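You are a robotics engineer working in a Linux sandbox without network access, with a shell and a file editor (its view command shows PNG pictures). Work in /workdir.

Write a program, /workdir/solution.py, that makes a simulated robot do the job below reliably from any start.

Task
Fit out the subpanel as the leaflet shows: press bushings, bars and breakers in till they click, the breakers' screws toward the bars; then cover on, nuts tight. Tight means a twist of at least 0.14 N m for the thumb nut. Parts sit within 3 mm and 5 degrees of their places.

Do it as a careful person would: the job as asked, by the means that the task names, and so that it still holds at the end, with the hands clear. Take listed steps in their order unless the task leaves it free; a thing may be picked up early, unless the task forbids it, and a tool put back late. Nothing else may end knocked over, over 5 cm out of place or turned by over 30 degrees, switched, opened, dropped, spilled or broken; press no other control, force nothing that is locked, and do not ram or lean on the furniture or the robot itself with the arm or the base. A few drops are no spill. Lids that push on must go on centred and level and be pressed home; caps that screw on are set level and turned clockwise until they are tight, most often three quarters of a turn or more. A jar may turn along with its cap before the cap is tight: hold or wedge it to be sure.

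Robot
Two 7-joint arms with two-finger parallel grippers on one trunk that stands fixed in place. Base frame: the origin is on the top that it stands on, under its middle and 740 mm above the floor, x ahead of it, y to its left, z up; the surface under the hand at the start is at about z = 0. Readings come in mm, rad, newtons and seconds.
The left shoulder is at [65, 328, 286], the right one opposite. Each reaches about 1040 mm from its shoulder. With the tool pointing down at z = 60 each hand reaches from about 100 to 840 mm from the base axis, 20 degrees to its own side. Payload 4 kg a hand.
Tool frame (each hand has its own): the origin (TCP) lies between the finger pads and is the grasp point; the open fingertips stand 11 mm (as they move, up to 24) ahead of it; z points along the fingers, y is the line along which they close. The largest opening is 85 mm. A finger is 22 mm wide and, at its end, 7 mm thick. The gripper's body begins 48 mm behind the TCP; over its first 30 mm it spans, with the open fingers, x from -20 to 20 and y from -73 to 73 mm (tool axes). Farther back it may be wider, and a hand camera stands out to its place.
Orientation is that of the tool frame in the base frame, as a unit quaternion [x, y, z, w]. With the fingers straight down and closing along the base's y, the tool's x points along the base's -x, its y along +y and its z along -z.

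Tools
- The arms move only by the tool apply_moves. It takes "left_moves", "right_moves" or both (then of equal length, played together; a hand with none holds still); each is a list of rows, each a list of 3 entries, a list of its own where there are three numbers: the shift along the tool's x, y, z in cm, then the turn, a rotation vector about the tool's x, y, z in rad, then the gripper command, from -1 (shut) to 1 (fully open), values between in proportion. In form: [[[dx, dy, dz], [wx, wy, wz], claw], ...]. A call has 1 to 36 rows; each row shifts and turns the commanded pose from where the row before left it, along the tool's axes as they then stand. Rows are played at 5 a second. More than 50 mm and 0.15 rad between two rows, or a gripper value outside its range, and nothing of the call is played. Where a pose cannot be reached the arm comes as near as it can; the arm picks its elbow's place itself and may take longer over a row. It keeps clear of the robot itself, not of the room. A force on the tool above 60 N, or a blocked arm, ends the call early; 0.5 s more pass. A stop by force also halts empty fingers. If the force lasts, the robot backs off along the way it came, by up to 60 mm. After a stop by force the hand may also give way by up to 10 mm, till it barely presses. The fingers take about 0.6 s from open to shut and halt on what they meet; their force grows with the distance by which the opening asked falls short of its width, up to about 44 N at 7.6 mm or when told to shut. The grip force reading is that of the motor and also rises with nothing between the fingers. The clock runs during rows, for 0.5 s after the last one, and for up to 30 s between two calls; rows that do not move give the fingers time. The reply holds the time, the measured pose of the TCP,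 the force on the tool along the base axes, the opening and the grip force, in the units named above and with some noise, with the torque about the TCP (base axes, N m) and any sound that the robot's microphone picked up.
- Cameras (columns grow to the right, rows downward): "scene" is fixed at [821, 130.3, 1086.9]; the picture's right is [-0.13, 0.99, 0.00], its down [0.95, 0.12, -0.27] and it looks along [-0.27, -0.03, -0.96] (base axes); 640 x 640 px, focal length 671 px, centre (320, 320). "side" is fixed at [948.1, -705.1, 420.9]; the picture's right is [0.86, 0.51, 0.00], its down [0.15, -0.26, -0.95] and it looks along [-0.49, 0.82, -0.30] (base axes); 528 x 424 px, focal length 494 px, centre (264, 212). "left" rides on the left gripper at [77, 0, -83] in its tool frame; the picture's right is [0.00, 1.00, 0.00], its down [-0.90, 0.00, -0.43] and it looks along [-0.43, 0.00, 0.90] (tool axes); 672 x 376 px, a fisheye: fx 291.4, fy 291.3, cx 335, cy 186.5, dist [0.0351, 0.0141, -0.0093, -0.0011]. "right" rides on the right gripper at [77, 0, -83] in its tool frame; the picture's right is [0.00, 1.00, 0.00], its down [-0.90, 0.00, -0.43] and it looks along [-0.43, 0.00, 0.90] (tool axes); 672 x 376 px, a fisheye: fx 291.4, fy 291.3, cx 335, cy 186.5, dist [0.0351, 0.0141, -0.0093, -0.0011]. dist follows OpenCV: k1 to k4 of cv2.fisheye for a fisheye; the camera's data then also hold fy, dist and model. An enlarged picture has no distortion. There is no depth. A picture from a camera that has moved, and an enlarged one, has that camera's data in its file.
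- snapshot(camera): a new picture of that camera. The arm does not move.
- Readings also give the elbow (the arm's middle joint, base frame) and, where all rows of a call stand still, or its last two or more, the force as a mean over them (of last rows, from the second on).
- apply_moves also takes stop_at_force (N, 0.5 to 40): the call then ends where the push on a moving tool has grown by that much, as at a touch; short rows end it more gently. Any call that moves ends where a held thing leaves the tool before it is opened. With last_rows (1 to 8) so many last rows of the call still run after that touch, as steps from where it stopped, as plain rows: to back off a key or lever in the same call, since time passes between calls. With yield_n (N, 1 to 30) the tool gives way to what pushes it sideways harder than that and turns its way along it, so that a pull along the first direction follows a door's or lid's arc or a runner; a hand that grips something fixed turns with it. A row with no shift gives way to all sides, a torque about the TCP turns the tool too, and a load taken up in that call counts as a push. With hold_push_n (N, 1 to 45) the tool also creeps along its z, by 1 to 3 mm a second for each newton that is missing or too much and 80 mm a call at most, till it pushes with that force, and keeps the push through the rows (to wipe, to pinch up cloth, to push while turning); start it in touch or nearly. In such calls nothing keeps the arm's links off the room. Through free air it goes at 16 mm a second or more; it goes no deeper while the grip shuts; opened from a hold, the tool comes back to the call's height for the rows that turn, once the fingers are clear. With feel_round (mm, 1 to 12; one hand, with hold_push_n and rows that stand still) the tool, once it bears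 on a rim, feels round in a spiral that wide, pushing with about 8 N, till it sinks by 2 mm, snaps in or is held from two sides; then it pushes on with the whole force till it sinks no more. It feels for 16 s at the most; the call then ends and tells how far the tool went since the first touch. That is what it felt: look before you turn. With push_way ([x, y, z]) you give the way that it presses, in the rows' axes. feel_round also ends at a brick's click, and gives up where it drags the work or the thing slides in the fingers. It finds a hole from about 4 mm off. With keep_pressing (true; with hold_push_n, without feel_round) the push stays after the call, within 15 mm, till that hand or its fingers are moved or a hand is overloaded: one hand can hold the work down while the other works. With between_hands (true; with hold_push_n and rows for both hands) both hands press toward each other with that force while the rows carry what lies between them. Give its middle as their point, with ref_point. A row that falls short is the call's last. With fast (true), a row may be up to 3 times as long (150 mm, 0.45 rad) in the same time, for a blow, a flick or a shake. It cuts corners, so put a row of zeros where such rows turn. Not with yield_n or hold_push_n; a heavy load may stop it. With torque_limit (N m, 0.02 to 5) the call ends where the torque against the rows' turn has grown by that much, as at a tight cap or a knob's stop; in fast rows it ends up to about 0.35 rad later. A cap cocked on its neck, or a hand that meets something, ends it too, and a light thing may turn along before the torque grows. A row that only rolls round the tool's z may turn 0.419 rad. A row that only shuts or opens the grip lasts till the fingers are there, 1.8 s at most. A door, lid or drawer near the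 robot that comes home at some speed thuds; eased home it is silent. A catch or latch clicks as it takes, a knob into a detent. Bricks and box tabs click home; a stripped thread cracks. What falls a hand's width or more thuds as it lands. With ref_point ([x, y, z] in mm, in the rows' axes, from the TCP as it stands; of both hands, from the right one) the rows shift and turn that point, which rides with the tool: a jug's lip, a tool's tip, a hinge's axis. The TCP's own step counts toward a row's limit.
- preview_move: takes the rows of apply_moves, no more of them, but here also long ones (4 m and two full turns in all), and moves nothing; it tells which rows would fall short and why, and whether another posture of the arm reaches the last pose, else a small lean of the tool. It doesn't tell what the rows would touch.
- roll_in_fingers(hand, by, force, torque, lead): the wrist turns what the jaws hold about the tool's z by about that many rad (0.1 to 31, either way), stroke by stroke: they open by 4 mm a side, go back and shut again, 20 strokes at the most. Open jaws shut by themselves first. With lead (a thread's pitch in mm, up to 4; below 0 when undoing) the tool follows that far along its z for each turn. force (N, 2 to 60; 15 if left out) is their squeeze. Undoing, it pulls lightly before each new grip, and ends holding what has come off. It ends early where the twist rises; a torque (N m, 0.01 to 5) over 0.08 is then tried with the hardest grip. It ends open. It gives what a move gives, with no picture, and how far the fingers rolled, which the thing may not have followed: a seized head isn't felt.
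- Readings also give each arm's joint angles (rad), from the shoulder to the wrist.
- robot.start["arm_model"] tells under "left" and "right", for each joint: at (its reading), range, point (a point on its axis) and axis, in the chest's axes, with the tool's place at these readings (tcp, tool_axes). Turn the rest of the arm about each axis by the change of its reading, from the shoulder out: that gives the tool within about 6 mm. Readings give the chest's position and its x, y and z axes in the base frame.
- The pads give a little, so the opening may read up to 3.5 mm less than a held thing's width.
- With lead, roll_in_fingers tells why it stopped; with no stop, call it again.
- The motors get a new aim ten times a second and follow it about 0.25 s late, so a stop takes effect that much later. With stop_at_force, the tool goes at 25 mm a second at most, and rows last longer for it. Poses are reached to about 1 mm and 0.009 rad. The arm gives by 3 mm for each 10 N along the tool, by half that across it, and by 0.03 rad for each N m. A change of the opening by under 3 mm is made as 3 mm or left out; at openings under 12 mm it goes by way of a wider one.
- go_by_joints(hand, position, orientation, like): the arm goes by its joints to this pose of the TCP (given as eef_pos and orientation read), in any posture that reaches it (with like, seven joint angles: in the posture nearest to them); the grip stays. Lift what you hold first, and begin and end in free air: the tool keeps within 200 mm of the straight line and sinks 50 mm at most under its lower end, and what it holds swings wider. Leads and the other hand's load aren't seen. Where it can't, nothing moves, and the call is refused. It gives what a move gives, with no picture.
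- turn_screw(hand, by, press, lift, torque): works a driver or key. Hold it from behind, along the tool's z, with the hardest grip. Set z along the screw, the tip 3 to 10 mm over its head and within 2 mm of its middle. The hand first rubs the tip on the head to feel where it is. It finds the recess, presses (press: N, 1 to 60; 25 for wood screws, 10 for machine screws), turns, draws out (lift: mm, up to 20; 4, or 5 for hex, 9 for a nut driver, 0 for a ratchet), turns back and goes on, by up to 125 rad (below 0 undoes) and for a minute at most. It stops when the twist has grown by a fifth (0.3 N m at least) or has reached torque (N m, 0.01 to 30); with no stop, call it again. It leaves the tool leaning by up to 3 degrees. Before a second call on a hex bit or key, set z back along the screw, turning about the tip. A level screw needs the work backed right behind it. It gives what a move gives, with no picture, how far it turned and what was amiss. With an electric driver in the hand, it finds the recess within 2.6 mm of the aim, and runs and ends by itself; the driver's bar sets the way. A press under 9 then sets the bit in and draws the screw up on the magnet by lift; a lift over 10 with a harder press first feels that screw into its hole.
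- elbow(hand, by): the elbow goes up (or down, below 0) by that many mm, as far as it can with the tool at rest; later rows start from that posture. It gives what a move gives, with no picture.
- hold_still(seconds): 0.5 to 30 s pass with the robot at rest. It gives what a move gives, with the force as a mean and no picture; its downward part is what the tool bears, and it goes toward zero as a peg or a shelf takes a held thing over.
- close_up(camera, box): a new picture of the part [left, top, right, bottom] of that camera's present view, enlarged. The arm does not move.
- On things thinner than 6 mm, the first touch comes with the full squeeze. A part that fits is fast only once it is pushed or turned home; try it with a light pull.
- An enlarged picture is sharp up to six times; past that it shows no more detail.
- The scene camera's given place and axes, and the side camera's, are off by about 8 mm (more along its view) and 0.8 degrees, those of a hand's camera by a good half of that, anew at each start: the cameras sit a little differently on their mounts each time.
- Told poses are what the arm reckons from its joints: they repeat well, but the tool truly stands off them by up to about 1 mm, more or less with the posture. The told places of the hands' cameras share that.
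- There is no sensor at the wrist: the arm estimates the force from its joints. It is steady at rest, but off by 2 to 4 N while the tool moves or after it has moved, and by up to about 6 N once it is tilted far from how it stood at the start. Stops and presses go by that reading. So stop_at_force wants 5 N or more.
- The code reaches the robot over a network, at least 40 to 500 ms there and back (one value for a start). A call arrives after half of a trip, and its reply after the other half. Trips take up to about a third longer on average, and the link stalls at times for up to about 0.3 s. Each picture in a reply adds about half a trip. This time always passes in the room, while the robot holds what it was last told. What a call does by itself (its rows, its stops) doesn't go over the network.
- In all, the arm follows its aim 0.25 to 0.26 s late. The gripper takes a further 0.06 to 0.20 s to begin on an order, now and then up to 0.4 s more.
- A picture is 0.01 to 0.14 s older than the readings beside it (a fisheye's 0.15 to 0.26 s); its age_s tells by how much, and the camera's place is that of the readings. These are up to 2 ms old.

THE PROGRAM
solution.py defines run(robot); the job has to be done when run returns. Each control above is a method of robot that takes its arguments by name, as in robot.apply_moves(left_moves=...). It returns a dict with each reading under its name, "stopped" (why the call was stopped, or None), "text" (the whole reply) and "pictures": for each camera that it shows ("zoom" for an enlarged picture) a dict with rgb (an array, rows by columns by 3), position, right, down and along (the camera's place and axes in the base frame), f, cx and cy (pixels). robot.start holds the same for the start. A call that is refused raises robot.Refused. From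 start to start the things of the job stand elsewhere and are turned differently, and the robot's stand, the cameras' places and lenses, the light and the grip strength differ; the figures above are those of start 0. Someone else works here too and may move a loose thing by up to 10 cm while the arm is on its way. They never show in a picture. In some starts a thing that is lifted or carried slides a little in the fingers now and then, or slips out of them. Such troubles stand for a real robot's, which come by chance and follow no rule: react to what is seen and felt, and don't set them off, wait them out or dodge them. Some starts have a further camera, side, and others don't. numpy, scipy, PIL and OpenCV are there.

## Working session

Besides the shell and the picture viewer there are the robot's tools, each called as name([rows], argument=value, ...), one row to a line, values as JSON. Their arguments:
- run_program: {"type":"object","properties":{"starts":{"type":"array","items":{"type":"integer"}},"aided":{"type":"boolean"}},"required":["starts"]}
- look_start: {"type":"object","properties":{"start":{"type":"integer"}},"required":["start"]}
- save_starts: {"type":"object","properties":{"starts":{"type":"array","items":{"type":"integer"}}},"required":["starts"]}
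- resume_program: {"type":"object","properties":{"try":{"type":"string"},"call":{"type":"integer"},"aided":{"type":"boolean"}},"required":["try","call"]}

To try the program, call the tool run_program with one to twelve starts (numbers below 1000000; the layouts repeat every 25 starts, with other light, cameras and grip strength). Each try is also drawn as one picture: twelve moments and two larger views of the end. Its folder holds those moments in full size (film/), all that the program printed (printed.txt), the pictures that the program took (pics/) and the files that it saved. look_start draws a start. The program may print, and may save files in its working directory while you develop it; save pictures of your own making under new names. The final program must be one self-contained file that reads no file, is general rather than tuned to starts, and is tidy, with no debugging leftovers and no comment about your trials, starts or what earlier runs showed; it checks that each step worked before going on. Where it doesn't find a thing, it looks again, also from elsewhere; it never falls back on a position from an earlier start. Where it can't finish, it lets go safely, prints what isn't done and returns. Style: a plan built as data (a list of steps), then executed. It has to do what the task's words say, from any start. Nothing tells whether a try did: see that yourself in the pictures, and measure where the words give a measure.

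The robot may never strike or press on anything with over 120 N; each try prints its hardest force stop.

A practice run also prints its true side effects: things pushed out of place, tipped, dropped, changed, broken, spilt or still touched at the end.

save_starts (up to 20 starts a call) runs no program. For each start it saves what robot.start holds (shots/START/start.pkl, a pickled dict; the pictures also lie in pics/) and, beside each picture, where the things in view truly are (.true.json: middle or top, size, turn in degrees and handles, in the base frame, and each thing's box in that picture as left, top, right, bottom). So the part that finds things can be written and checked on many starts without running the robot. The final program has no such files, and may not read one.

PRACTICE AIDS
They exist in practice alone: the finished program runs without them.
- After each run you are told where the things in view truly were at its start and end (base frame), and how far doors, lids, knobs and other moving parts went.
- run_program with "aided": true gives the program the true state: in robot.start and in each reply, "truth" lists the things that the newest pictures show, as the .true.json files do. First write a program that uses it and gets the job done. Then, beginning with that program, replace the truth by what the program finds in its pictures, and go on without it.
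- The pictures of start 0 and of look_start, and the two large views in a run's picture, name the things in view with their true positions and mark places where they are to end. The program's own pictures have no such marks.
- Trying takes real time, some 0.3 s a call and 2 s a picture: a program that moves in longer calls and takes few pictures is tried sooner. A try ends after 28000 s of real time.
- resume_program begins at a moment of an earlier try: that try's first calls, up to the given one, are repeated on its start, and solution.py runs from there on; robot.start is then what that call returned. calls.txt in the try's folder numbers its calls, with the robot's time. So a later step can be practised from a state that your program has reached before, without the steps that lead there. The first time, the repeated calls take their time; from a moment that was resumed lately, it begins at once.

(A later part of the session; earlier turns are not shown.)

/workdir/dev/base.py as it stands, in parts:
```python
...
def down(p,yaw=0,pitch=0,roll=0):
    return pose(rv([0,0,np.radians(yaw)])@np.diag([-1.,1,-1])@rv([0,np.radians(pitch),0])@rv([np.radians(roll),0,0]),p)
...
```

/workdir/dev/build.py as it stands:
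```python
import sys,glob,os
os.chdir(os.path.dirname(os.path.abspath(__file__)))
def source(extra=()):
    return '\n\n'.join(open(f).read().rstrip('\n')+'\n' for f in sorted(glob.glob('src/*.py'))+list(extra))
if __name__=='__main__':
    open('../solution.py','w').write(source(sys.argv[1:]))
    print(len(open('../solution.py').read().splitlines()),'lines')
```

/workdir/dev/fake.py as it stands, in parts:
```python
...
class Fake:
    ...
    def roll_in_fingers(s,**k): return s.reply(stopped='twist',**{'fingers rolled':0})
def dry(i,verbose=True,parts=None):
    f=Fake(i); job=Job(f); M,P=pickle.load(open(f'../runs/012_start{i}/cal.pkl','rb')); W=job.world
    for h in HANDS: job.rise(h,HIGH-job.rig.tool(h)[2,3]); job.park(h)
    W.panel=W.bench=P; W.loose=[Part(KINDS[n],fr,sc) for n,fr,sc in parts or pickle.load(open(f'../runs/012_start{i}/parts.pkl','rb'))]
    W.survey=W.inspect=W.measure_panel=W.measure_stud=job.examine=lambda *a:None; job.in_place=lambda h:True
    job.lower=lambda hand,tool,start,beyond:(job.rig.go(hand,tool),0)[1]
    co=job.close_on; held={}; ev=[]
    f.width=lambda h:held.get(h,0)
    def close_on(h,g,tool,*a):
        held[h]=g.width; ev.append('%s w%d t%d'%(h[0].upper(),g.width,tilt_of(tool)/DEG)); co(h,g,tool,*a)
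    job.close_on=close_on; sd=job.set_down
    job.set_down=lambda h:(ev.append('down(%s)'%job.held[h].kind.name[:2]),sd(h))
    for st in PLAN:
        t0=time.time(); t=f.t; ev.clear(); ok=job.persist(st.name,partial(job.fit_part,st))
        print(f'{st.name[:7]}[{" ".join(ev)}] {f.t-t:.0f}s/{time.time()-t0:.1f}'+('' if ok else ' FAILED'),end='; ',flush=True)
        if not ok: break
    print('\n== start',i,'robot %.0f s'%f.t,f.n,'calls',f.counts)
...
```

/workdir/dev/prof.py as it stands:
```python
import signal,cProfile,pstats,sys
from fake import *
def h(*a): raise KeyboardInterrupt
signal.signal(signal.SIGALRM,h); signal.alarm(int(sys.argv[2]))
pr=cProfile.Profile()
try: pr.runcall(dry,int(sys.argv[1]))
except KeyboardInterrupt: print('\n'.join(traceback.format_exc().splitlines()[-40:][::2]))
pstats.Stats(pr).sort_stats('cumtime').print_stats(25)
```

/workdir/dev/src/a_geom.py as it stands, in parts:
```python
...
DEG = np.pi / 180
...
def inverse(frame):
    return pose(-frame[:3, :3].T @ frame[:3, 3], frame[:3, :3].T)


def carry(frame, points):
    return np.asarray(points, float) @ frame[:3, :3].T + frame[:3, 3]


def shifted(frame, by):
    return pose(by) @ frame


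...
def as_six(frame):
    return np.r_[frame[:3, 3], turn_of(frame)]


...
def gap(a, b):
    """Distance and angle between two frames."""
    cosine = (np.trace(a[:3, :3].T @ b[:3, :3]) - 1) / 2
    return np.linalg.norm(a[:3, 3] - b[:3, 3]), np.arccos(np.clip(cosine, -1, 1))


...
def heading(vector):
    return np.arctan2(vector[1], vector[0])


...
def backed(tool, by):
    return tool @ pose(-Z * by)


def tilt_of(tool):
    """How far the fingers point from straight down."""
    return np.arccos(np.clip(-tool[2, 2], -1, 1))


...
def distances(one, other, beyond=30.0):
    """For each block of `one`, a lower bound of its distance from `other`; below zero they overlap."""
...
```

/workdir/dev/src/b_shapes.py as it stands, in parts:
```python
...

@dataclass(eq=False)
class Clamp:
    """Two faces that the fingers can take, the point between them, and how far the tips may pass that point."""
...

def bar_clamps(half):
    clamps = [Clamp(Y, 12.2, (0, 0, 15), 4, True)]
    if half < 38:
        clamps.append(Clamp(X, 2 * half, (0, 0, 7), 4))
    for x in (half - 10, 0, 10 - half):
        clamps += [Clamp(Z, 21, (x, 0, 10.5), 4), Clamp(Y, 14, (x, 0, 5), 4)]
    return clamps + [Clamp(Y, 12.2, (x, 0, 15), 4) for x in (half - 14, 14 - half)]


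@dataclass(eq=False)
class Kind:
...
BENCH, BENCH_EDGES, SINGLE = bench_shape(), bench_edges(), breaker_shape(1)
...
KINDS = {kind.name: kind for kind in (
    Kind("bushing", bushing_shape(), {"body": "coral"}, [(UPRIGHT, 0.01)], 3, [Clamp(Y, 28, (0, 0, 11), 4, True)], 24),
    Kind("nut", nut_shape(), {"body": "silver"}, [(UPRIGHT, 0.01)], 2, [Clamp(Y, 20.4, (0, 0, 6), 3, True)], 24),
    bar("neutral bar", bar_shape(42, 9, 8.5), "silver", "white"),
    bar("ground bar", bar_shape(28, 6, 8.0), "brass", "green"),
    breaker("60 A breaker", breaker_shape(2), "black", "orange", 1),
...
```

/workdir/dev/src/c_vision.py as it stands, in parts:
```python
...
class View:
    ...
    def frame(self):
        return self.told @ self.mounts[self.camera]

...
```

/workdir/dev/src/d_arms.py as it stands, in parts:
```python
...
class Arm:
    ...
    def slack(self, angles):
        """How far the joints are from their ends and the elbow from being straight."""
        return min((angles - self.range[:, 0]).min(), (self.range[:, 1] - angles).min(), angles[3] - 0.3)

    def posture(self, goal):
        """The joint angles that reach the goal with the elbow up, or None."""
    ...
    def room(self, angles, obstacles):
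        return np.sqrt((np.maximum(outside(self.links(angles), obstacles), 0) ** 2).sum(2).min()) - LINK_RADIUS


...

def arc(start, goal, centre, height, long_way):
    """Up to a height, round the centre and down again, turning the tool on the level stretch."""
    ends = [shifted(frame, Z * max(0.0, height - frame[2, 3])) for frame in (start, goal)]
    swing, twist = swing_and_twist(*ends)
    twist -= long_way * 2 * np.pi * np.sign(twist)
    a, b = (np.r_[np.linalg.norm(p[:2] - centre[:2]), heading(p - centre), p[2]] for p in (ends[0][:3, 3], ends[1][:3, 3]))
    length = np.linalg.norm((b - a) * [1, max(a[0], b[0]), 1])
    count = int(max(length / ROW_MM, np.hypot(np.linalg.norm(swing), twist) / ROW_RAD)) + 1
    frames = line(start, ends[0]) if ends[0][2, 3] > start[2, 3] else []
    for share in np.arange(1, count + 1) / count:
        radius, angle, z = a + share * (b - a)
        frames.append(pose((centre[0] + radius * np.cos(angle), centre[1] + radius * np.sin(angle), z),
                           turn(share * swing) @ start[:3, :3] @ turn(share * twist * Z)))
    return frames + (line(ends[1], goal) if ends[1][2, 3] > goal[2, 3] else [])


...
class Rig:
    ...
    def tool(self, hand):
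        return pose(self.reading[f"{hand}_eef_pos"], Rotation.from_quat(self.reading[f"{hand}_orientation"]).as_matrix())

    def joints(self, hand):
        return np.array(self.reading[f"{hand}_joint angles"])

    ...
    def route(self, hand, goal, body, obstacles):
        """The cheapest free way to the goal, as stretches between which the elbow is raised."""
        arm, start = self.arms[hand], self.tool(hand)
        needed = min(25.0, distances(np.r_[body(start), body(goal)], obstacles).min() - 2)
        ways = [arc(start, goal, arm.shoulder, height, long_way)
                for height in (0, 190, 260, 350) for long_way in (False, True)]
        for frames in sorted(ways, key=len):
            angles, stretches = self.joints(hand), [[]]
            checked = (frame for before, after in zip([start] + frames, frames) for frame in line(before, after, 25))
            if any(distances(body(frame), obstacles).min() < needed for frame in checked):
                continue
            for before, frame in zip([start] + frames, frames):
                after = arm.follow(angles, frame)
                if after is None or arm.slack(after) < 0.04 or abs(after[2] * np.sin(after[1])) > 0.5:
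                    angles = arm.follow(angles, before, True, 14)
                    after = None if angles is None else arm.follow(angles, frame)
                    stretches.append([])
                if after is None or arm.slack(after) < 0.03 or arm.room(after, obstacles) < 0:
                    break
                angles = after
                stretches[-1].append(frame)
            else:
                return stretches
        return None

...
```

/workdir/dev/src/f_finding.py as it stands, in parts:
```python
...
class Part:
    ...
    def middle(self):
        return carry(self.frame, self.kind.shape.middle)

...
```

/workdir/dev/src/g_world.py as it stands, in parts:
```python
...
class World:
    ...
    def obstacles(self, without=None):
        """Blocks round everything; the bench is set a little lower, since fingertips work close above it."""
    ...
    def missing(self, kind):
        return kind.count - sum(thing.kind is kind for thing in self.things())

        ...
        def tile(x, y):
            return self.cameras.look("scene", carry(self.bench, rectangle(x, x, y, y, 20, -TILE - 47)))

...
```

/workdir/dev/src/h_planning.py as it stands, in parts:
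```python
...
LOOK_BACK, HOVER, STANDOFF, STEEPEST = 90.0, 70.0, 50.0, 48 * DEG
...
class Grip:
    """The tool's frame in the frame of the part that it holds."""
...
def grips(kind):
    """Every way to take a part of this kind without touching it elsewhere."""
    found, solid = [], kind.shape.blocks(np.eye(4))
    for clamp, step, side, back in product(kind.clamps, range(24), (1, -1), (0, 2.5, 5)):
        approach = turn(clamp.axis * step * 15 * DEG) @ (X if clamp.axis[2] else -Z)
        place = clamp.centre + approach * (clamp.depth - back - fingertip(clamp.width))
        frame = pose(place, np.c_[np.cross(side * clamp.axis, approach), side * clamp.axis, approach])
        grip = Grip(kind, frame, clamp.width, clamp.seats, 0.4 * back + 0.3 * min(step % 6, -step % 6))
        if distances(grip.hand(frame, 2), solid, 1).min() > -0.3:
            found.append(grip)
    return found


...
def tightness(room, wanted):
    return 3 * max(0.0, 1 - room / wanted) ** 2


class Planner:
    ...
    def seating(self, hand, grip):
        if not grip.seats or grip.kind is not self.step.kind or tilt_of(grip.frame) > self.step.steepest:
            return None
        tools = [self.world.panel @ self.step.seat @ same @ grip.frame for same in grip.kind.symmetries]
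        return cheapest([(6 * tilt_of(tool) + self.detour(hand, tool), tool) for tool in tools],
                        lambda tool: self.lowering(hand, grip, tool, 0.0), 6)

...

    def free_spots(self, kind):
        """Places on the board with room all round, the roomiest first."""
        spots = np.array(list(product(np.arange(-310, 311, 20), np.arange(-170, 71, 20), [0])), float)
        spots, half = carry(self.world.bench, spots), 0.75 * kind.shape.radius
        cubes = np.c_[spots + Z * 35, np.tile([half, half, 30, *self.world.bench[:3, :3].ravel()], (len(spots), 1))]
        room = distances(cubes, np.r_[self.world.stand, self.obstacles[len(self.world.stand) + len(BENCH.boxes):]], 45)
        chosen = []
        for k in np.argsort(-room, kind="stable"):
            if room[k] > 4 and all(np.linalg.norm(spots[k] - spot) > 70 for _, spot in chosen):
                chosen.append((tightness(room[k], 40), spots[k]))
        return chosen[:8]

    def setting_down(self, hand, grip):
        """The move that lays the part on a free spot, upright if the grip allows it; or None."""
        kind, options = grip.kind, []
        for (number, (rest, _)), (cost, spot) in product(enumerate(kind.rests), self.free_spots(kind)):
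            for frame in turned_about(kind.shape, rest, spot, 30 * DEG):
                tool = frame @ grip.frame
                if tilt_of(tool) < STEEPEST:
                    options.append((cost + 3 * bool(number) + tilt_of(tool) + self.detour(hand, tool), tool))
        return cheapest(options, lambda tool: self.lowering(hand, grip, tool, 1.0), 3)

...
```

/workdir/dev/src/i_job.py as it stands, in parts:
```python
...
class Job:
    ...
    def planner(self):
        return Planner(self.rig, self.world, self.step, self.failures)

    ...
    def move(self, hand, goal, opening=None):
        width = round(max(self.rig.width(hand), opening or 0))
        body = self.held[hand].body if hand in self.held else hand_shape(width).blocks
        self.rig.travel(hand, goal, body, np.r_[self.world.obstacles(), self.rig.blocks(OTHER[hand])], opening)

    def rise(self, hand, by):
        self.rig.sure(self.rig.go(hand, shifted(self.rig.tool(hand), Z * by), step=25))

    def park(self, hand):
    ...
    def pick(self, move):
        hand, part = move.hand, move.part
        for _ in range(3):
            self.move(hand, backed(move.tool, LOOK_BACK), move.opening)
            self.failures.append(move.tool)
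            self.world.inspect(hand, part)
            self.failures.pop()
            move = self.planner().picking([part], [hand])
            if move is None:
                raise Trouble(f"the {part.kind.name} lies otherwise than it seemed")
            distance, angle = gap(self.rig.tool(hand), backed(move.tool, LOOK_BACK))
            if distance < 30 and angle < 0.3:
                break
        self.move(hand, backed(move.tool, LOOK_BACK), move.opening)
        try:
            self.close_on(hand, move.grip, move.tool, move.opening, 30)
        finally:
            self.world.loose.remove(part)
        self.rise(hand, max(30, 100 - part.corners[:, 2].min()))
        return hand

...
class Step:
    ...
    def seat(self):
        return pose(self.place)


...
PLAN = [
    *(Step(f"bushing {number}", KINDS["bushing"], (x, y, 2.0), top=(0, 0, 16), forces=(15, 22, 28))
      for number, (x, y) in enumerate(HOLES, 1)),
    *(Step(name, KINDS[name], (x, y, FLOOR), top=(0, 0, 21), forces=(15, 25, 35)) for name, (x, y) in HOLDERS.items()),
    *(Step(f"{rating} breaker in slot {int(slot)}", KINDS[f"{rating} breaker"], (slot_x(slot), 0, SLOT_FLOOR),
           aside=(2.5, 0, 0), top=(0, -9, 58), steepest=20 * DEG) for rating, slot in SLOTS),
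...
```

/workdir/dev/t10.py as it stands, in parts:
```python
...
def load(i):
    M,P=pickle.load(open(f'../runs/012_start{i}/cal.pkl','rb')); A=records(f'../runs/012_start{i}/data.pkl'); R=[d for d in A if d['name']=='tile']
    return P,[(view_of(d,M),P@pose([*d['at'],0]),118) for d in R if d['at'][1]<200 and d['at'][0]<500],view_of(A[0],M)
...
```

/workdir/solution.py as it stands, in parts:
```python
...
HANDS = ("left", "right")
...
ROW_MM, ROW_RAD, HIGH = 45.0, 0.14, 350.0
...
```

```bash
cd /workdir/dev; (OMP_NUM_THREADS=1 timeout 100 python prof.py 5 70 2>&1 | cut -c1-170 | grep -v '^$' | head -48 > o1.txt &  for i in 2 6 7 9 12 13 16 17; do OMP_NUM_THREADS=1 timeout 65 python fake.py $i 2>&1 | sed -E 's/bushing\[[^;]*t0\][^;]*; //g; s/thumb n\[. w20 t0\][^;]*; //g; s/[0-9]+ A br\[. w44 t0\][^;]*; //g'; echo; done > o2.txt; wait); cat o1.txt o2.txt
```

```text
bushing[R w28 t0] 23s/4.1; bushing[R w28 t0] 28s/1.8; bushing[R w28 t0] 29s/1.6; neutral[L w21 t13 R w12 t45] 52s/11.6; ground bar: the ground bar cannot be brought uprig
         ~~~~~~~~~~^^^^^^^^^^^^^^^^^^^^^^
    return func(*args, **kw)
    t0=time.time(); t=f.t; ev.clear(); ok=job.persist(st.name,partial(job.fit_part,st))
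  File "/workdir/dev/src/i_job.py", line 336, in persist
    ~~~~~~^^
    if not any(self.advance() for _ in range(10)):
  File "/workdir/dev/src/i_job.py", line 327, in <genexpr>
               ~~~~~~~~~~~~^^
    move = self.planner().next_pick()
    move = self.picking(wanted) or self.picking(
  File "/workdir/dev/src/h_planning.py", line 222, in picking
  File "/workdir/dev/src/h_planning.py", line 61, in cheapest
  File "/workdir/dev/src/h_planning.py", line 209, in judge
  File "/workdir/dev/src/h_planning.py", line 205, in access
                     ~~~~~~~~~~~^^^^^^^^^^^^^^^^^
    back = inverse(frame)
    return pose(-frame[:3, :3].T @ frame[:3, 3], frame[:3, :3].T)
    def pose(place=(0, 0, 0), axes=None):
  File "/workdir/dev/prof.py", line 3, in h
               ^^^^^^^^^^^^^^^^^^^^^^^
         35331758 function calls (35329131 primitive calls) in 69.989 seconds
   Ordered by: cumulative time
   List reduced from 294 to 25 due to restriction <25>
   ncalls  tottime  percall  cumtime  percall filename:lineno(function)
        6    0.000    0.000  118.839   19.807 /workdir/dev/src/i_job.py:324(fit_part)
        5    0.000    0.000   89.123   17.825 /workdir/dev/src/i_job.py:330(persist)
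    75/17    0.001    0.000   69.803    4.106 {built-in method builtins.any}
       21    0.000    0.000   69.612    3.315 /workdir/dev/src/i_job.py:327(<genexpr>)
       16    0.001    0.000   69.612    4.351 /workdir/dev/src/i_job.py:290(advance)
       29    0.260    0.009   65.821    2.270 /workdir/dev/src/h_planning.py:190(picking)
    17798    0.125    0.000   62.998    0.004 /workdir/dev/src/h_planning.py:208(judge)
  2630/62    0.108    0.000   62.416    1.007 /workdir/dev/src/h_planning.py:55(cheapest)
       15    0.004    0.000   41.226    2.748 /workdir/dev/src/h_planning.py:224(next_pick)
       14    0.004    0.000   26.050    1.861 /workdir/dev/src/i_job.py:96(pick)
    18253    0.130    0.000   25.182    0.001 /workdir/dev/src/h_planning.py:97(strain)
    28498    0.572    0.000   21.814    0.001 /workdir/dev/src/d_arms.py:55(posture)
     6907    0.415    0.000   21.668    0.003 /workdir/dev/src/h_planning.py:195(access)
    21328    4.188    0.000   17.120    0.001 /workdir/dev/src/d_arms.py:35(follow)
    31511    2.845    0.000   15.897    0.001 /workdir/dev/src/a_geom.py:212(distances)
      685    0.320    0.000   14.319    0.021 /workdir/dev/src/h_planning.py:171(setting_down)
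    80857    1.524    0.000   11.202    0.000 /workdir/dev/src/a_geom.py:177(hides)
     4661    0.227    0.000   10.767    0.002 /workdir/dev/src/h_planning.py:112(lowering)
     1377    0.007    0.000    9.311    0.007 /workdir/dev/src/h_planning.py:129(handing)
      346    0.004    0.000    8.644    0.025 /workdir/dev/src/h_planning.py:131(judge)
      280    0.014    0.000    8.366    0.030 /workdir/dev/src/h_planning.py:140(meeting)
     1681    0.069    0.000    8.287    0.005 /workdir/dev/src/h_planning.py:146(judge)
neutral[L w21 t15 R w12 t45] 54s/5.2; 
neutral[L w12 t0] 27s/0.7; ground [L w56 t16 R w12 t60] 61s/2.8; 15 A br[L w72 t4 R w44 t45] 54s/1.7; 20 A br[L w72 t0 R w44 t45] 46s/2.4; 15 A br[R w72 t8 L w44 t37] 64s/1.6; cover[R w12 t0] 32s/0.4; 
== start 6 robot 555 s 265 calls {'elbow': 4}

neutral[L w12 t0] 28s/0.9; ground [L w21 t37 R w12 t51] 53s/3.2; 20 A br[R w72 t15 L w44 t37] 62s/4.1; 20 A br[L w72 t23 R w44 t45] 49s/1.6; cover[R w12 t0] 36s/0.5; 
== start 7 robot 532 s 257 calls {'joints': 1, 'elbow': 3}

neutral[L w12 t4] 28s/0.6; ground [L w56 t22 R w12 t60] 65s/1.4; 60 A br[L w72 t15 R w44 t52] 56s/2.1; 20 A br[R w72 t5 L w44 t45] 59s/2.5; 15 A br[L w72 t0 R w44 t45] 52s/1.4; cover[R w12 t0] 35s/0.5; 
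== start 9 robot 559 s 267 calls {'elbow': 5}

neutral[L w21 t15 R w12 t45] 66s/8.1; ground [R w21 t4 down(gr) R w56 t3 L w12 t45] 83s/8.7; 60 A br[R w72 t0 L w44 t44] 58s/2.2; 15 A br[R w72 t0 L w44 t45] 56s/3.6; 15 A br[R w72 t15 L w44 t37] 58s/1.7; 30 A br[R w72 t0 L w44 t45] 60s/4.5; 20 A br[R w58 t21 down(20) R w72 t0 L w44 t45] 93s/4.3; 15 A breaker in slot 8: the right hand has no free way
15 A breaker in slot 8: the right hand has no free way
15 A breaker in slot 8: the right hand has no free way
15 A breaker in slot 8: the right hand has no free way
15 A breaker in slot 8: the right hand has no free way
15 A breaker in slot 8: the right hand has no free way
15 A breaker in slot 8: the right hand has no free way
15 A breaker in slot 8: the right hand has no free way
15 A br[] 5s/20.5 FAILED; 
== start 12 robot 613 s 263 calls {'joints': 1, 'elbow': 8}

neutral[R w21 t15 L w12 t45] 55s/7.6; 
neutral[L w21 t3 R w12 t45] 52s/5.4; ground [L w21 t15 down(gr) L w56 t3 R w12 t45] 74s/4.7; 15 A br[L w72 t0 R w44 t45] 49s/3.2; 15 A br[L w72 t10 R w44 t45] 59s/2.5; 20 A br[L w72 t45 R w44 t60] 51s/2.5; 15 A br[L w72 t15 R w44 t37] 69s/2.6; cover[L w12 t0] 37s/0.5; thumb n[L w20 t15 down(nu) R w20 t0] 60s/5.4; 
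== start 16 robot 663 s 313 calls {'elbow': 8}

neutral[L w21 t11 R w12 t45] 51s/1.9; ground [L w56 t24 R w12 t60] 53s/1.5; 20 A br[L w72 t6 R w44 t52] 67s/1.8; 15 A br[L w72 t13 R w44 t45] 55s/1.8; 20 A br[L w72 t10 R w44 t37] 52s/1.0; 15 A br[L w72 t0 R w44 t45] 54s/1.3; cover[L w12 t0] 37s/0.3; 
== start 17 robot 618 s 295 calls {'elbow': 11}
```

```bash
cd /workdir/dev; python - <<'E'
p='src/b_shapes.py'; s=open(p).read()
i=s.index('def bar_clamps(half):'); k=s.index('@dataclass(eq=False)\nclass Kind')
s=s[:i]+'''def bar_clamps(half):
    clamps = [Clamp(Y, 12.2, (x, 0, 15), 4, True) for x in (0, -8, 8)]
    if half < 38:
        clamps.append(Clamp(X, 2 * half, (0, 0, 7), 4))
    for x in (half - 9, 0, 9 - half):
        clamps += [Clamp(Z, 21, (x, 0, 10.5), 4), Clamp(Y, 14, (x, 0, 5), 4)]
    return clamps + [Clamp(Y, 12.2, (x, 0, 15), 4) for x in (half - 12, 12 - half)]


'''+s[k:]
open(p,'w').write(s)
p='src/h_planning.py'; s=open(p).read()
s=s.replace('''        grip = Grip(kind, frame, clamp.width, clamp.seats, 0.4 * back + 0.3 * min(step % 6, -step % 6))
''','''        cost = 0.4 * back + 0.3 * min(step % 6, -step % 6) + 0.12 * abs(clamp.centre[0]) * clamp.seats
        grip = Grip(kind, frame, clamp.width, clamp.seats, cost)
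''')
open(p,'w').write(s)
E
cat > t16.py <<'E'
from fake import *
i=int(sys.argv[1])
f=Fake(i); job=Job(f); M,P=pickle.load(open(f'../runs/012_start{i}/cal.pkl','rb')); W=job.world
for h in HANDS: job.rise(h,HIGH-job.rig.tool(h)[2,3]); job.park(h)
W.panel=W.bench=P; W.loose=[Part(KINDS[n],fr,sc) for n,fr,sc in pickle.load(open(f'../runs/012_start{i}/parts.pkl','rb'))]
job.step=PLAN[int(sys.argv[2])]; pl=job.planner(); k=job.step.kind
print('panel',P[:3,3],heading(P[:3,0])/DEG,[(p.kind.name,p.middle) for p in W.loose if p.kind is k or p.kind.name=='leaflet'])
tk=[t for t in grips(k) if t.seats and t.frame[2,2]<-.99 and t.cost<.1]
for t in tk:
  print(t.frame[:3,3],t.frame[:3,2],t.cost,[(m and round(m.cost,1)) for m in (pl.seating(h,t) for h in HANDS)])
  for h in HANDS:
    for up in (0,70):
      T=shifted(P@job.step.seat@t.frame,Z*up); a=job.rig.arms[h]; q=a.posture(T); print('   ',h,T[:3,3],q,q is not None and (a.slack(q),a.room(q,pl.obstacles)))
E
for i in 2 5 13; do OMP_NUM_THREADS=1 timeout 300 python t16.py $i 4; done
```

```text
panel [448.44  45.17  14.29] 44.73976546592363 [('ground bar', array([804.2, 166.1,  20.9])), ('leaflet', array([279.6 , 215.9 , 133.39]))]
[ 0.   0.  35.5] [ 0.  0. -1.] 0.0 [np.float64(2.1), np.float64(2.4)]
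    left [546.52  45.64  56.49] [ 0.53  0.85  0.    1.39 -0.    0.9   1.83] (np.float64(1.090615968828616), np.float64(56.618164199712936))
    left [546.52  45.64 126.49] [ 0.53  0.76  0.    1.33 -0.    1.06  1.83] (np.float64(0.9858016179118234), np.float64(61.94517990110016))
    right [546.52  45.64  56.49] [ 0.65  0.95  0.    1.16 -0.    1.03 -3.02] (np.float64(0.03821677353342601), np.float64(82.66141807910668))
    right [546.52  45.64 126.49] [ 0.65  0.87  0.    1.09 -0.    1.18 -3.02] (np.float64(0.0382191669499381), np.float64(86.40826024545834))
[ 0.   0.  35.5] [ 0.  0. -1.] 0.0 [np.float64(2.1), np.float64(2.4)]
    left [546.52  45.64  56.49] [ 0.53  0.85  0.    1.39 -0.    0.9  -1.31] (np.float64(1.0908479517852203), np.float64(56.62420123260242))
    left [546.52  45.64 126.49] [ 0.53  0.76  0.    1.33 -0.    1.06 -1.31] (np.float64(0.9859231321528394), np.float64(61.95218208066825))
    right [546.52  45.64  56.49] [ 0.65  0.95  0.    1.16 -0.    1.03  0.13] (np.float64(0.8606995310538801), np.float64(82.67005355424754))
    right [546.52  45.64 126.49] [ 0.65  0.87  0.    1.09 -0.    1.18  0.13] (np.float64(0.7874226837309377), np.float64(86.41757911433501))
panel [413.64  10.41  13.72] 44.77685532846964 [('leaflet', array([299.87, 240.77, 133.72])), ('ground bar', array([841.83, 110.08,  10.31]))]
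[ 0.   0.  35.5] [ 0.  0. -1.] 0.0 [np.float64(2.1), np.float64(2.3)]
    left [511.72  10.95  55.92] [ 0.61  0.83  0.    1.44 -0.    0.87  1.75] (np.float64(1.0952525237200925), np.float64(55.472608041915976))
    left [511.72  10.95 125.92] [ 0.61  0.74  0.    1.37 -0.    1.03  1.75] (np.float64(1.0106451892233004), np.float64(61.09992868192403))
    right [511.72  10.95  55.92] [ 0.64  0.86  0.    1.38  0.    0.9  -3.  ] (np.float64(0.050099331427428506), np.float64(87.11493552393205))
    right [511.72  10.95 125.92] [ 0.64  0.77  0.    1.32  0.    1.06 -3.  ] (np.float64(0.05009965335408628), np.float64(91.1648593807704))
[ 0.   0.  35.5] [ 0.  0. -1.] 0.0 [np.float64(2.1), np.float64(2.3)]
    left [511.72  10.95  55.92] [ 0.61  0.84  0.    1.44 -0.    0.87 -1.39] (np.float64(1.0955893625007551), np.float64(55.463466232259194))
    left [511.72  10.95 125.92] [ 0.61  0.74  0.    1.37 -0.    1.03 -1.39] (np.float64(1.010468065541219), np.float64(61.08933315728119))
    right [511.72  10.95  55.92] [0.64 0.86 0.   1.38 0.   0.9  0.14] (np.float64(1.0814534936941766), np.float64(87.10798681938024))
    right [511.72  10.95 125.92] [0.64 0.77 0.   1.32 0.   1.06 0.14] (np.float64(0.9820235883888433), np.float64(91.15754562469147))
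panel [413.69   9.68  13.32] 44.87044484121383 [('leaflet', array([237.28, 172.53, 133.55])), ('ground bar', array([782.74,  54.75,  16.8 ]))]
[ 0.   0.  35.5] [ 0.  0. -1.] 0.0 [np.float64(2.1), np.float64(2.3)]
    left [511.77  10.38  55.52] [0.61 0.84 0.   1.43 0.   0.87 1.75] (np.float64(1.0964322599162797), np.float64(58.448290807567105))
    left [511.77  10.38 125.52] [0.61 0.74 0.   1.37 0.   1.03 1.75] (np.float64(1.0108482493142468), np.float64(64.02174721792902))
    right [511.77  10.38  55.52] [ 0.64  0.86  0.    1.38 -0.    0.9  -3.  ] (np.float64(0.05274710160770146), np.float64(87.22174459077428))
    right [511.77  10.38 125.52] [ 0.64  0.76  0.    1.32 -0.    1.06 -3.  ] (np.float64(0.05273242431478531), np.float64(91.28090158873397))
[ 0.   0.  35.5] [ 0.  0. -1.] 0.0 [np.float64(2.1), np.float64(2.3)]
    left [511.77  10.38  55.52] [ 0.61  0.84  0.    1.43 -0.    0.87 -1.4 ] (np.float64(1.0969337422340981), np.float64(58.43632259137459))
    left [511.77  10.38 125.52] [ 0.61  0.74  0.    1.37 -0.    1.03 -1.4 ] (np.float64(1.0105691870853093), np.float64(64.00753502324224))
    right [511.77  10.38  55.52] [ 0.64  0.86  0.    1.38 -0.    0.9   0.14] (np.float64(1.0840939840202217), np.float64(87.2187058272853))
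    right [511.77  10.38 125.52] [ 0.64  0.76  0.    1.32 -0.    1.06  0.14] (np.float64(0.9845126418405181), np.float64(91.27770344705829))
```

```bash
cd /workdir/dev; python - <<'E'
p='src/h_planning.py'; s=open(p).read()
i=s.index('    def free_spots(self, kind):'); k=s.index('    def setting_down(')
s=s[:i]+'''    def free_spots(self, kind):
        """Places on the board with room all round and within easy reach, each with its cost."""
        spots = np.array(list(product(np.arange(-310, 311, 20), np.arange(-170, 71, 20), [0])), float)
        spots, half = carry(self.world.bench, spots), 0.75 * kind.shape.radius
        cubes = np.c_[spots + Z * 35, np.tile([half, half, 30, *self.world.bench[:3, :3].ravel()], (len(spots), 1))]
        rooms = distances(cubes, np.r_[self.world.stand, self.obstacles[len(self.world.stand) + len(BENCH.boxes):]], 45)
        reaches = np.min([np.linalg.norm((spots - arm.shoulder)[:, :2], axis=1) for arm in self.rig.arms.values()], 0)
        costs = [tightness(room, 40) + max(0, abs(reach - 480) - 110) / 30 for room, reach in zip(rooms, reaches)]
        chosen = []
        for k in np.argsort(costs):
            if rooms[k] > 4 and all(np.linalg.norm(spots[k] - spot) > 70 for _, spot in chosen):
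                chosen.append((costs[k], spots[k]))
        return chosen[:8]

'''+s[k:]
open(p,'w').write(s)
p='fake.py'; s=open(p).read()
s=s.replace("ev.append('down(%s)'%job.held[h].kind.name[:2]),sd(h))","ev.append('down(%s)'%job.held[h].kind.name[:2]),sd(h),ev.append(str(carry(inverse(P),W.loose[-1].middle).round()[:2])))")
s=s.replace("    for st in PLAN:\n","""    tv=job.rig.travel
    def travel(h,G,*a):
        try: tv(h,G,*a)
        except Trouble: print('TRAVEL',h,job.rig.tool(h)[:3,3],job.rig.joints(h),'->',G[:3,3],G[:3,2],job.rig.arms[h].posture(G)); raise
    job.rig.travel=travel
    for st in PLAN:
""").replace("def dry(","ATTEMPTS=2\nimport lib; lib.ATTEMPTS=2\ndef dry(")
open(p,'w').write(s)
E
cat > rf.sh <<'E'
f(){ for i in $*; do OMP_NUM_THREADS=1 timeout 130 python fake.py $i 2>&1 | sed -E 's/bushing\[[^;]*t0\][^;]*; //g; s/thumb n\[. w20 t0\][^;]*; //g; s/[0-9]+ A br\[. w44 t0\][^;]*; //g'; done; }
f $1 > o1.txt & f $2 > o2.txt; wait; cat o1.txt o2.txt
E
bash rf.sh "2 5" "12 13"
```

```text
neutral[L w21 t15 R w12 t45] 54s/5.8; ground [L w21 t15 R w12 t45] 57s/3.0; 20 A br[L w72 t32 R w44 t67] 69s/3.1; 15 A br[L w72 t0 R w44 t45] 61s/2.9; 30 A br[L w72 t0 R w44 t45] 51s/2.8; 20 A breaker in slot 7: no 20 A breaker is seen
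20 A breaker in slot 7: no 20 A breaker is seen
20 A br[] 6s/0.1 FAILED; 
== start 2 robot 466 s 208 calls {'joints': 1, 'elbow': 9}
neutral[L w21 t28 R w12 t45] 52s/9.4; ground [L w56 t29 down(gr) [  50. -170.] L w12 t0] 58s/3.0; 60 A br[L w72 t0 R w44 t45] 65s/2.0; 20 A br[L w72 t0 R w44 t45] 67s/2.7; 15 A br[L w72 t0 R w44 t45] 57s/2.7; 30 A br[L w72 t0 R w44 t45] 58s/2.8; 20 A br[L w72 t16 R w44 t45] 63s/2.2; 15 A br[L w72 t14 R w44 t37] 54s/2.4; cover[L w12 t0] 41s/0.4; 
== start 5 robot 701 s 327 calls {'elbow': 17}
neutral[L w21 t15 R w12 t45] 66s/14.0; ground [R w21 t15 L w12 t45] 57s/8.1; 60 A br[R w72 t0 L w44 t44] 58s/2.5; 15 A br[R w72 t0 L w44 t45] 56s/4.5; 15 A br[R w72 t15 L w44 t37] 54s/1.4; 30 A br[R w72 t0 L w44 t45] 64s/5.2; 20 A br[L w72 t37 down(20) [  70. -170.] L w44 t0] 55s/1.3; TRAVEL right [ 241.46 -719.62  350.  ] [-0.57  0.33  0.82  1.41 -0.24  1.5   0.24] -> [191.91 262.33 134.66] [-0.08 -0.06 -1.  ] [ 1.32  0.91  0.    1.   -0.06  1.32 -1.68]
15 A breaker in slot 8: the right hand has no free way
TRAVEL right [ 241.46 -719.62  350.  ] [-0.57  0.33  0.82  1.41 -0.24  1.5   0.24] -> [191.91 262.33 134.66] [-0.08 -0.06 -1.  ] [ 1.32  0.91  0.    1.   -0.06  1.32 -1.68]
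15 A breaker in slot 8: the right hand has no free way
15 A br[] 5s/3.5 FAILED; 
== start 12 robot 549 s 238 calls {'joints': 1, 'elbow': 6}
neutral[R w21 t15 L w12 t45] 55s/9.9; ground [R w21 t36 L w12 t45] 50s/4.1; 15 A br[L w72 t2 R w44 t45] 50s/2.7; 20 A br[L w72 t4 R w44 t37] 49s/1.4; 15 A br[L w72 t21 R w44 t45] 56s/2.2; cover[L w12 t0] 37s/0.4; 
== start 13 robot 574 s 272 calls {'elbow': 4}
```

```bash
cd /workdir/dev; python - <<'E'
p='src/d_arms.py'; s=open(p).read()
s=s.replace('''def arc(start, goal, centre, height, long_way):
    """Up to a height, round the centre and down again, turning the tool on the level stretch."""''','''def arc(start, goal, centre, height, bulge, long_way):
    """Up to a height, round the centre and down again; halfway it bulges upward and inward."""''')
s=s.replace('''    length = np.linalg.norm((b - a) * [1, max(a[0], b[0]), 1])
''','''    length = np.linalg.norm(np.abs(b - a) * [1, max(a[0], b[0]), 1] + 4 * bulge * np.array([0.5, 0, 1]))
''')
s=s.replace('''        radius, angle, z = a + share * (b - a)
''','''        radius, angle, z = a + share * (b - a) + 4 * share * (1 - share) * bulge * np.array([-0.5, 0, 1])
''')
s=s.replace('''        ways = [arc(start, goal, arm.shoulder, height, long_way)
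                for height in (0, 190, 260, 350) for long_way in (False, True)]
''','''        ways = [arc(start, goal, arm.shoulder, *options) for options in product((0, 190, 260, 350), (0, 90), (False, True))]
''')
open(p,'w').write(s)
p='src/i_job.py'; s=open(p).read()
s=s.replace('''            self.move(hand, backed(move.tool, LOOK_BACK), move.opening)
            self.failures.append(move.tool)
            self.world.inspect''','''            self.failures.append(move.tool)
            self.move(hand, backed(move.tool, LOOK_BACK), move.opening)
            self.world.inspect''')
open(p,'w').write(s)
E
cat > x_dev.py <<'E'
# ---- dev hooks
import sys, time, pickle, traceback, builtins
np.set_printoptions(precision=1,suppress=True,linewidth=200)
LOG=open('log.txt','w',buffering=1); REC=open('rec.pkl','wb'); JOB=[None]; N=[0]; T0=time.time()
def log(*a): builtins.print(*a,file=LOG)
def now(): return JOB[0].rig.reading['time_s'] if JOB[0] else 0
def print(*a): log('PRINT',*a); builtins.print('%.0f #%d'%(now(),N[0]),str(' '.join(map(str,a)))[:130])
def slim(x): return {k:({c:{a:b for a,b in p.items() if a!='rgb'} for c,p in v.items()} if k=='pictures' else v) for k,v in x.items()}
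class Proxy:
    def __init__(s,r): s.r=r; s.start=r.start; s.Refused=r.Refused; pickle.dump(('start',0,r.start),REC)
    def __getattr__(s,name):
        def f(**k):
            N[0]+=1
            try: x=getattr(s.r,name)(**k)
            except s.Refused as e: log('  #%d REFUSED'%N[0],name,e); raise
            pickle.dump(('reply',N[0],name,slim(x)),REC); REC.flush()
            h='left' if 'left_moves' in k else 'right' if 'right_moves' in k else k.get('hand')
            if h:
                ex=[l for l in x['text'].splitlines() if not l.startswith(('left_','right_','chest','time_s','truth'))]
                o={a:b for a,b in k.items() if a in('stop_at_force','hold_push_n','feel_round','by','torque_limit')}
                log('  #%d %.0f %s %s n%d'%(N[0],x['time_s'],h[0],name[:5],len(k.get(h+'_moves',[]))),o or '',np.array(x[h+'_eef_pos']),'F',np.array(x[h+'_contact_force']),'w',x[h+'_grip_width'],' | '.join(ex)[:260])
            return x
        return f
def state():
    j=JOB[0]; W=j.world
    return dict(loose=[(p.kind.name,p.frame,p.score) for p in W.loose],ghosts=list(W.ghosts),seats=[(k.name,s) for k,s in W.seats],panel=W.panel,bench=W.bench,mounts=dict(j.cameras.mounts),
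      held={h:(g.kind.name,g.frame,g.width,g.seats) for h,g in j.held.items()},step=j.step and j.step.name,failures=list(j.failures),asked=dict(j.rig.asked),reading=slim(j.rig.reading))
def show(p):
    f=inverse(JOB[0].world.bench)@p.frame
    return '%s %s up%s yaw%.0f s%.2f'%(p.kind.name[:6],p.middle.round(),(10*f[2,:3]).round().astype(int),heading(f[:3,0])/DEG,p.score)
def enc(a):
    return ('part',JOB[0].world.loose.index(a)) if isinstance(a,Part) else ('kind',a.name) if isinstance(a,Kind) else a if isinstance(a,(str,tuple)) else None
def hook(cls,name,after=None):
    f=getattr(cls,name)
    def g(self,*a,**k):
        n=N[0]; s=state(); pickle.dump(('state',n,name,[enc(x) for x in a],s),REC); t=time.process_time()
        try: r=f(self,*a,**k)
        except Trouble as e: log('@%d'%n,name,'TROUBLE',e); raise
        if after: log('@%d'%n,name,'cpu%.0f'%(time.process_time()-t),after(s,r,*a))
        return r
    setattr(cls,name,g)
def diff(a,b): v=as_six(inverse(a)@b); return '%s %s'%(v[:3],v[3:]/DEG)
def a_survey(s,r,k):
    W=JOB[0].world; old=[f for _,f,_ in s['loose']]; new=[p for p in W.loose if not any(gap(p.frame,f)[0]<1e-6 for f in old)]
    gone=[show(Part(KINDS[n],f,c)) for n,f,c in s['loose'] if not any(gap(p.frame,f)[0]<1e-6 for p in W.loose)]
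    return 'missing %s'%[k.name for k in KINDS.values() if W.missing(k)>0]+''.join('\n      new '+show(p) for p in new)+''.join('\n      gone '+p for p in gone)
hook(World,'survey',a_survey)
hook(World,'inspect',lambda s,r,h,p:show(p)+' moved '+diff(s['loose'][JOB[0].world.loose.index(p)][1],p.frame))
hook(World,'measure_panel',lambda s,r,*a:diff(JOB[0].world.bench,JOB[0].world.panel))
hook(World,'measure_stud',lambda s,r,*a:diff(JOB[0].world.bench,JOB[0].world.panel))
hook(Job,'examine',lambda s,r,h,k:'%s %s'%(JOB[0].held[k].kind.name,diff(inverse(s['held'][k][1]),inverse(JOB[0].held[k].frame))))
hook(Job,'in_place',lambda s,r,h:r)
hook(Job,'lower',lambda s,r,*a:'%.1f'%r)
hook(Planner,'next_pick',lambda s,m:'%s w%d tilt%.0f cost%.1f %s'%(m.hand,m.grip.width,tilt_of(m.tool)/DEG,m.cost,show(m.part)))
for _n in('hand_over','set_down','recover','bring_home'): hook(Job,_n)
_init=Job.__init__
def init(self,r): _init(self,r); JOB[0]=self
Job.__init__=init
_fit=Job.fit_part
def fit_part(self,st): log('=== %s at %.0f s, #%d, real %.0f'%(st.name,now(),N[0],time.time()-T0)); pickle.dump(('state',N[0],'step',[st.name],state()),REC); _fit(self,st)
Job.fit_part=fit_part
_run=run
def run(robot):
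    try: _run(Proxy(robot))
    except Exception: log(traceback.format_exc()); builtins.print(traceback.format_exc()[-500:])
    REC.flush()
E
bash rf.sh "12" "16" ; cat > x_cut.py <<'E'
del PLAN[7:]
E
python build.py x_dev.py x_cut.py
```

```text
neutral[L w21 t15 R w12 t45] 65s/13.0; ground [R w21 t15 L w12 t45] 60s/7.8; 60 A br[R w72 t0 L w44 t45] 58s/2.4; 15 A br[R w72 t0 L w44 t45] 59s/4.0; 15 A br[R w72 t15 L w44 t37] 53s/1.6; 30 A br[R w72 t0 L w44 t45] 59s/4.6; 20 A br[L w72 t37 down(20) [  70. -170.] L w44 t0] 55s/1.5; 15 A br[R w44 t5 down(15) [  70. -170.] L w72 t0 R w44 t45] 79s/5.7; cover[R w12 t0] 32s/0.5; 
== start 12 robot 712 s 321 calls {'joints': 1, 'elbow': 7}
neutral[L w21 t3 R w12 t45] 52s/4.7; ground [L w21 t15 down(gr) [ -30. -170.] R w56 t3 L w12 t45] 94s/12.1; 15 A br[L w72 t0 R w44 t45] 49s/3.9; 15 A br[L w72 t10 R w44 t45] 59s/2.8; 20 A br[L w72 t45 R w44 t60] 47s/2.4; 15 A br[L w72 t15 R w44 t37] 65s/2.7; cover[L w12 t0] 32s/0.5; thumb n[L w20 t15 down(nu) [230. -30.] L w20 t0] 54s/5.0; 
== start 16 robot 669 s 311 calls {'elbow': 7}
1930 lines
```

run_program(starts=[0,4], aided=true)

```text
start 0: the program ran to its end; ended at 632 s after 378 calls; force stops 1, the hardest at 64 N; side effects: none; picture: runs/014_start0/film.png
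truly, at the start (base frame, mm): subpanel cover middle [455.0, -202.0, 36.0], turned 180.0 degrees; cable bushing middle [627.0, -117.0, 22.0], turned 78.0 degrees; cable bushing middle [610.0, 10.0, 22.0], turned 90.0 degrees; cable bushing middle [621.0, -38.0, 22.0], turned 8.0 degrees; neutral terminal bar middle [610.0, 255.0, 25.0], turned 90.0 degrees; ground terminal bar middle [648.0, 372.0, 21.0], turned -142.0 degrees; double breaker middle [390.0, 355.0, 47.0], turned 90.0 degrees; grey single breaker middle [287.0, 309.0, 20.0], turned 180.0 degrees; black single breaker middle [515.0, 330.0, 47.0], turned 90.0 degrees; black single breaker middle [390.0, 220.0, 47.0], turned 90.0 degrees; white single breaker middle [515.0, 220.0, 47.0], turned 90.0 degrees; grey single breaker middle [497.0, 467.0, 12.0], turned -31.0 degrees; black single breaker middle [515.0, 275.0, 47.0], turned 90.0 degrees; thumb nut middle [603.0, 79.0, 20.0], turned -168.0 degrees; thumb nut middle [610.0, 177.0, 20.0], turned 90.0 degrees; leaflet middle [181.0, -25.0, 133.0], turned 88.0 degrees
truly, at the end (base frame, mm): subpanel cover middle [455.0, -202.0, 36.0], turned -180.0 degrees; cable bushing middle [367.0, -25.0, 24.0], turned 111.0 degrees; cable bushing middle [367.0, 35.0, 24.0], turned 24.0 degrees; cable bushing middle [367.0, 95.0, 24.0], turned 69.0 degrees; neutral terminal bar middle [504.0, 27.0, 34.0], turned 91.0 degrees; ground terminal bar middle [504.0, 120.0, 32.0], turned 90.0 degrees; double breaker middle [435.0, -26.0, 59.0], turned 90.0 degrees; grey single breaker middle [287.0, 309.0, 20.0], turned 180.0 degrees; black single breaker middle [515.0, 330.0, 47.0], turned 90.0 degrees; black single breaker middle [390.0, 220.0, 47.0],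 turned 90.0 degrees; white single breaker middle [515.0, 220.0, 47.0], turned 90.0 degrees; grey single breaker middle [435.0, 12.0, 59.0], turned 90.0 degrees; black single breaker middle [515.0, 275.0, 47.0], turned 90.0 degrees; thumb nut middle [603.0, 79.0, 20.0], turned -168.0 degrees; thumb nut middle [610.0, 177.0, 20.0], turned 90.0 degrees; scrap tray middle [300.0, 495.0, 13.0], turned 90.0 degrees
128 #50 bushing 1: the right hand shut to 0.0 mm, not on the bushing
330 #193 The neutral bar was pressed hard, but no click was heard.
398 #227 ground bar: the ground bar sits badly in the right hand
441 #256 ground bar: the ground bar sits badly in the left hand
632 #378 The subpanel is fitted out.

start 4: the program ran to its end; ended at 662 s after 412 calls; force stops 0; side effects: none; picture: runs/014_start4/film.png
truly, at the start (base frame, mm): subpanel cover middle [455.0, -202.0, 36.0], turned 180.0 degrees; cable bushing middle [573.0, -39.0, 22.0], turned -95.0 degrees; cable bushing middle [597.0, 120.0, 22.0], turned -180.0 degrees; cable bushing middle [618.0, 32.0, 22.0], turned 64.0 degrees; neutral terminal bar middle [630.0, 336.0, 21.0], turned 169.0 degrees; ground terminal bar middle [665.0, 421.0, 7.0], turned 180.0 degrees; double breaker middle [390.0, 355.0, 47.0], turned 90.0 degrees; grey single breaker middle [419.0, 226.0, 26.0], turned 74.0 degrees; black single breaker middle [427.0, 439.0, 19.0], turned 75.0 degrees; black single breaker middle [292.0, 322.0, 21.0], turned 180.0 degrees; white single breaker middle [515.0, 220.0, 47.0], turned 90.0 degrees; grey single breaker middle [501.0, 432.0, 21.0], turned 90.0 degrees; black single breaker middle [512.0, 321.0, 26.0], turned -74.0 degrees; thumb nut middle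 [628.0, -30.0, 20.0], turned 2.0 degrees; thumb nut middle [610.0, 177.0, 20.0], turned 90.0 degrees; leaflet middle [177.0, 24.0, 133.0], turned 92.0 degrees
truly, at the end (base frame, mm): subpanel cover middle [455.0, -202.0, 36.0], turned -180.0 degrees; cable bushing middle [367.0, 94.0, 24.0], turned 67.0 degrees; cable bushing middle [368.0, -26.0, 24.0], turned 112.0 degrees; cable bushing middle [367.0, 34.0, 24.0], turned 10.0 degrees; neutral terminal bar middle [504.0, 19.0, 32.0], turned 91.0 degrees; ground terminal bar middle [504.0, 119.0, 32.0], turned 90.0 degrees; double breaker middle [436.0, -27.0, 59.0], turned 90.0 degrees; grey single breaker middle [419.0, 226.0, 26.0], turned 74.0 degrees; black single breaker middle [427.0, 440.0, 19.0], turned 76.0 degrees; black single breaker middle [291.0, 322.0, 21.0], turned 180.0 degrees; white single breaker middle [515.0, 220.0, 47.0], turned 90.0 degrees; grey single breaker middle [435.0, 11.0, 59.0], turned 90.0 degrees; black single breaker middle [512.0, 321.0, 26.0], turned -74.0 degrees; thumb nut middle [628.0, -30.0, 20.0], turned 3.0 degrees; thumb nut middle [610.0, 177.0, 20.0], turned 90.0 degrees; scrap tray middle [300.0, 495.0, 13.0], turned 90.0 degrees
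182 #94 bushing 2: the left hand shut to 0.0 mm, not on the bushing
310 #183 bushing 3: the bushing does not go into its place
662 #412 The subpanel is fitted out.
```

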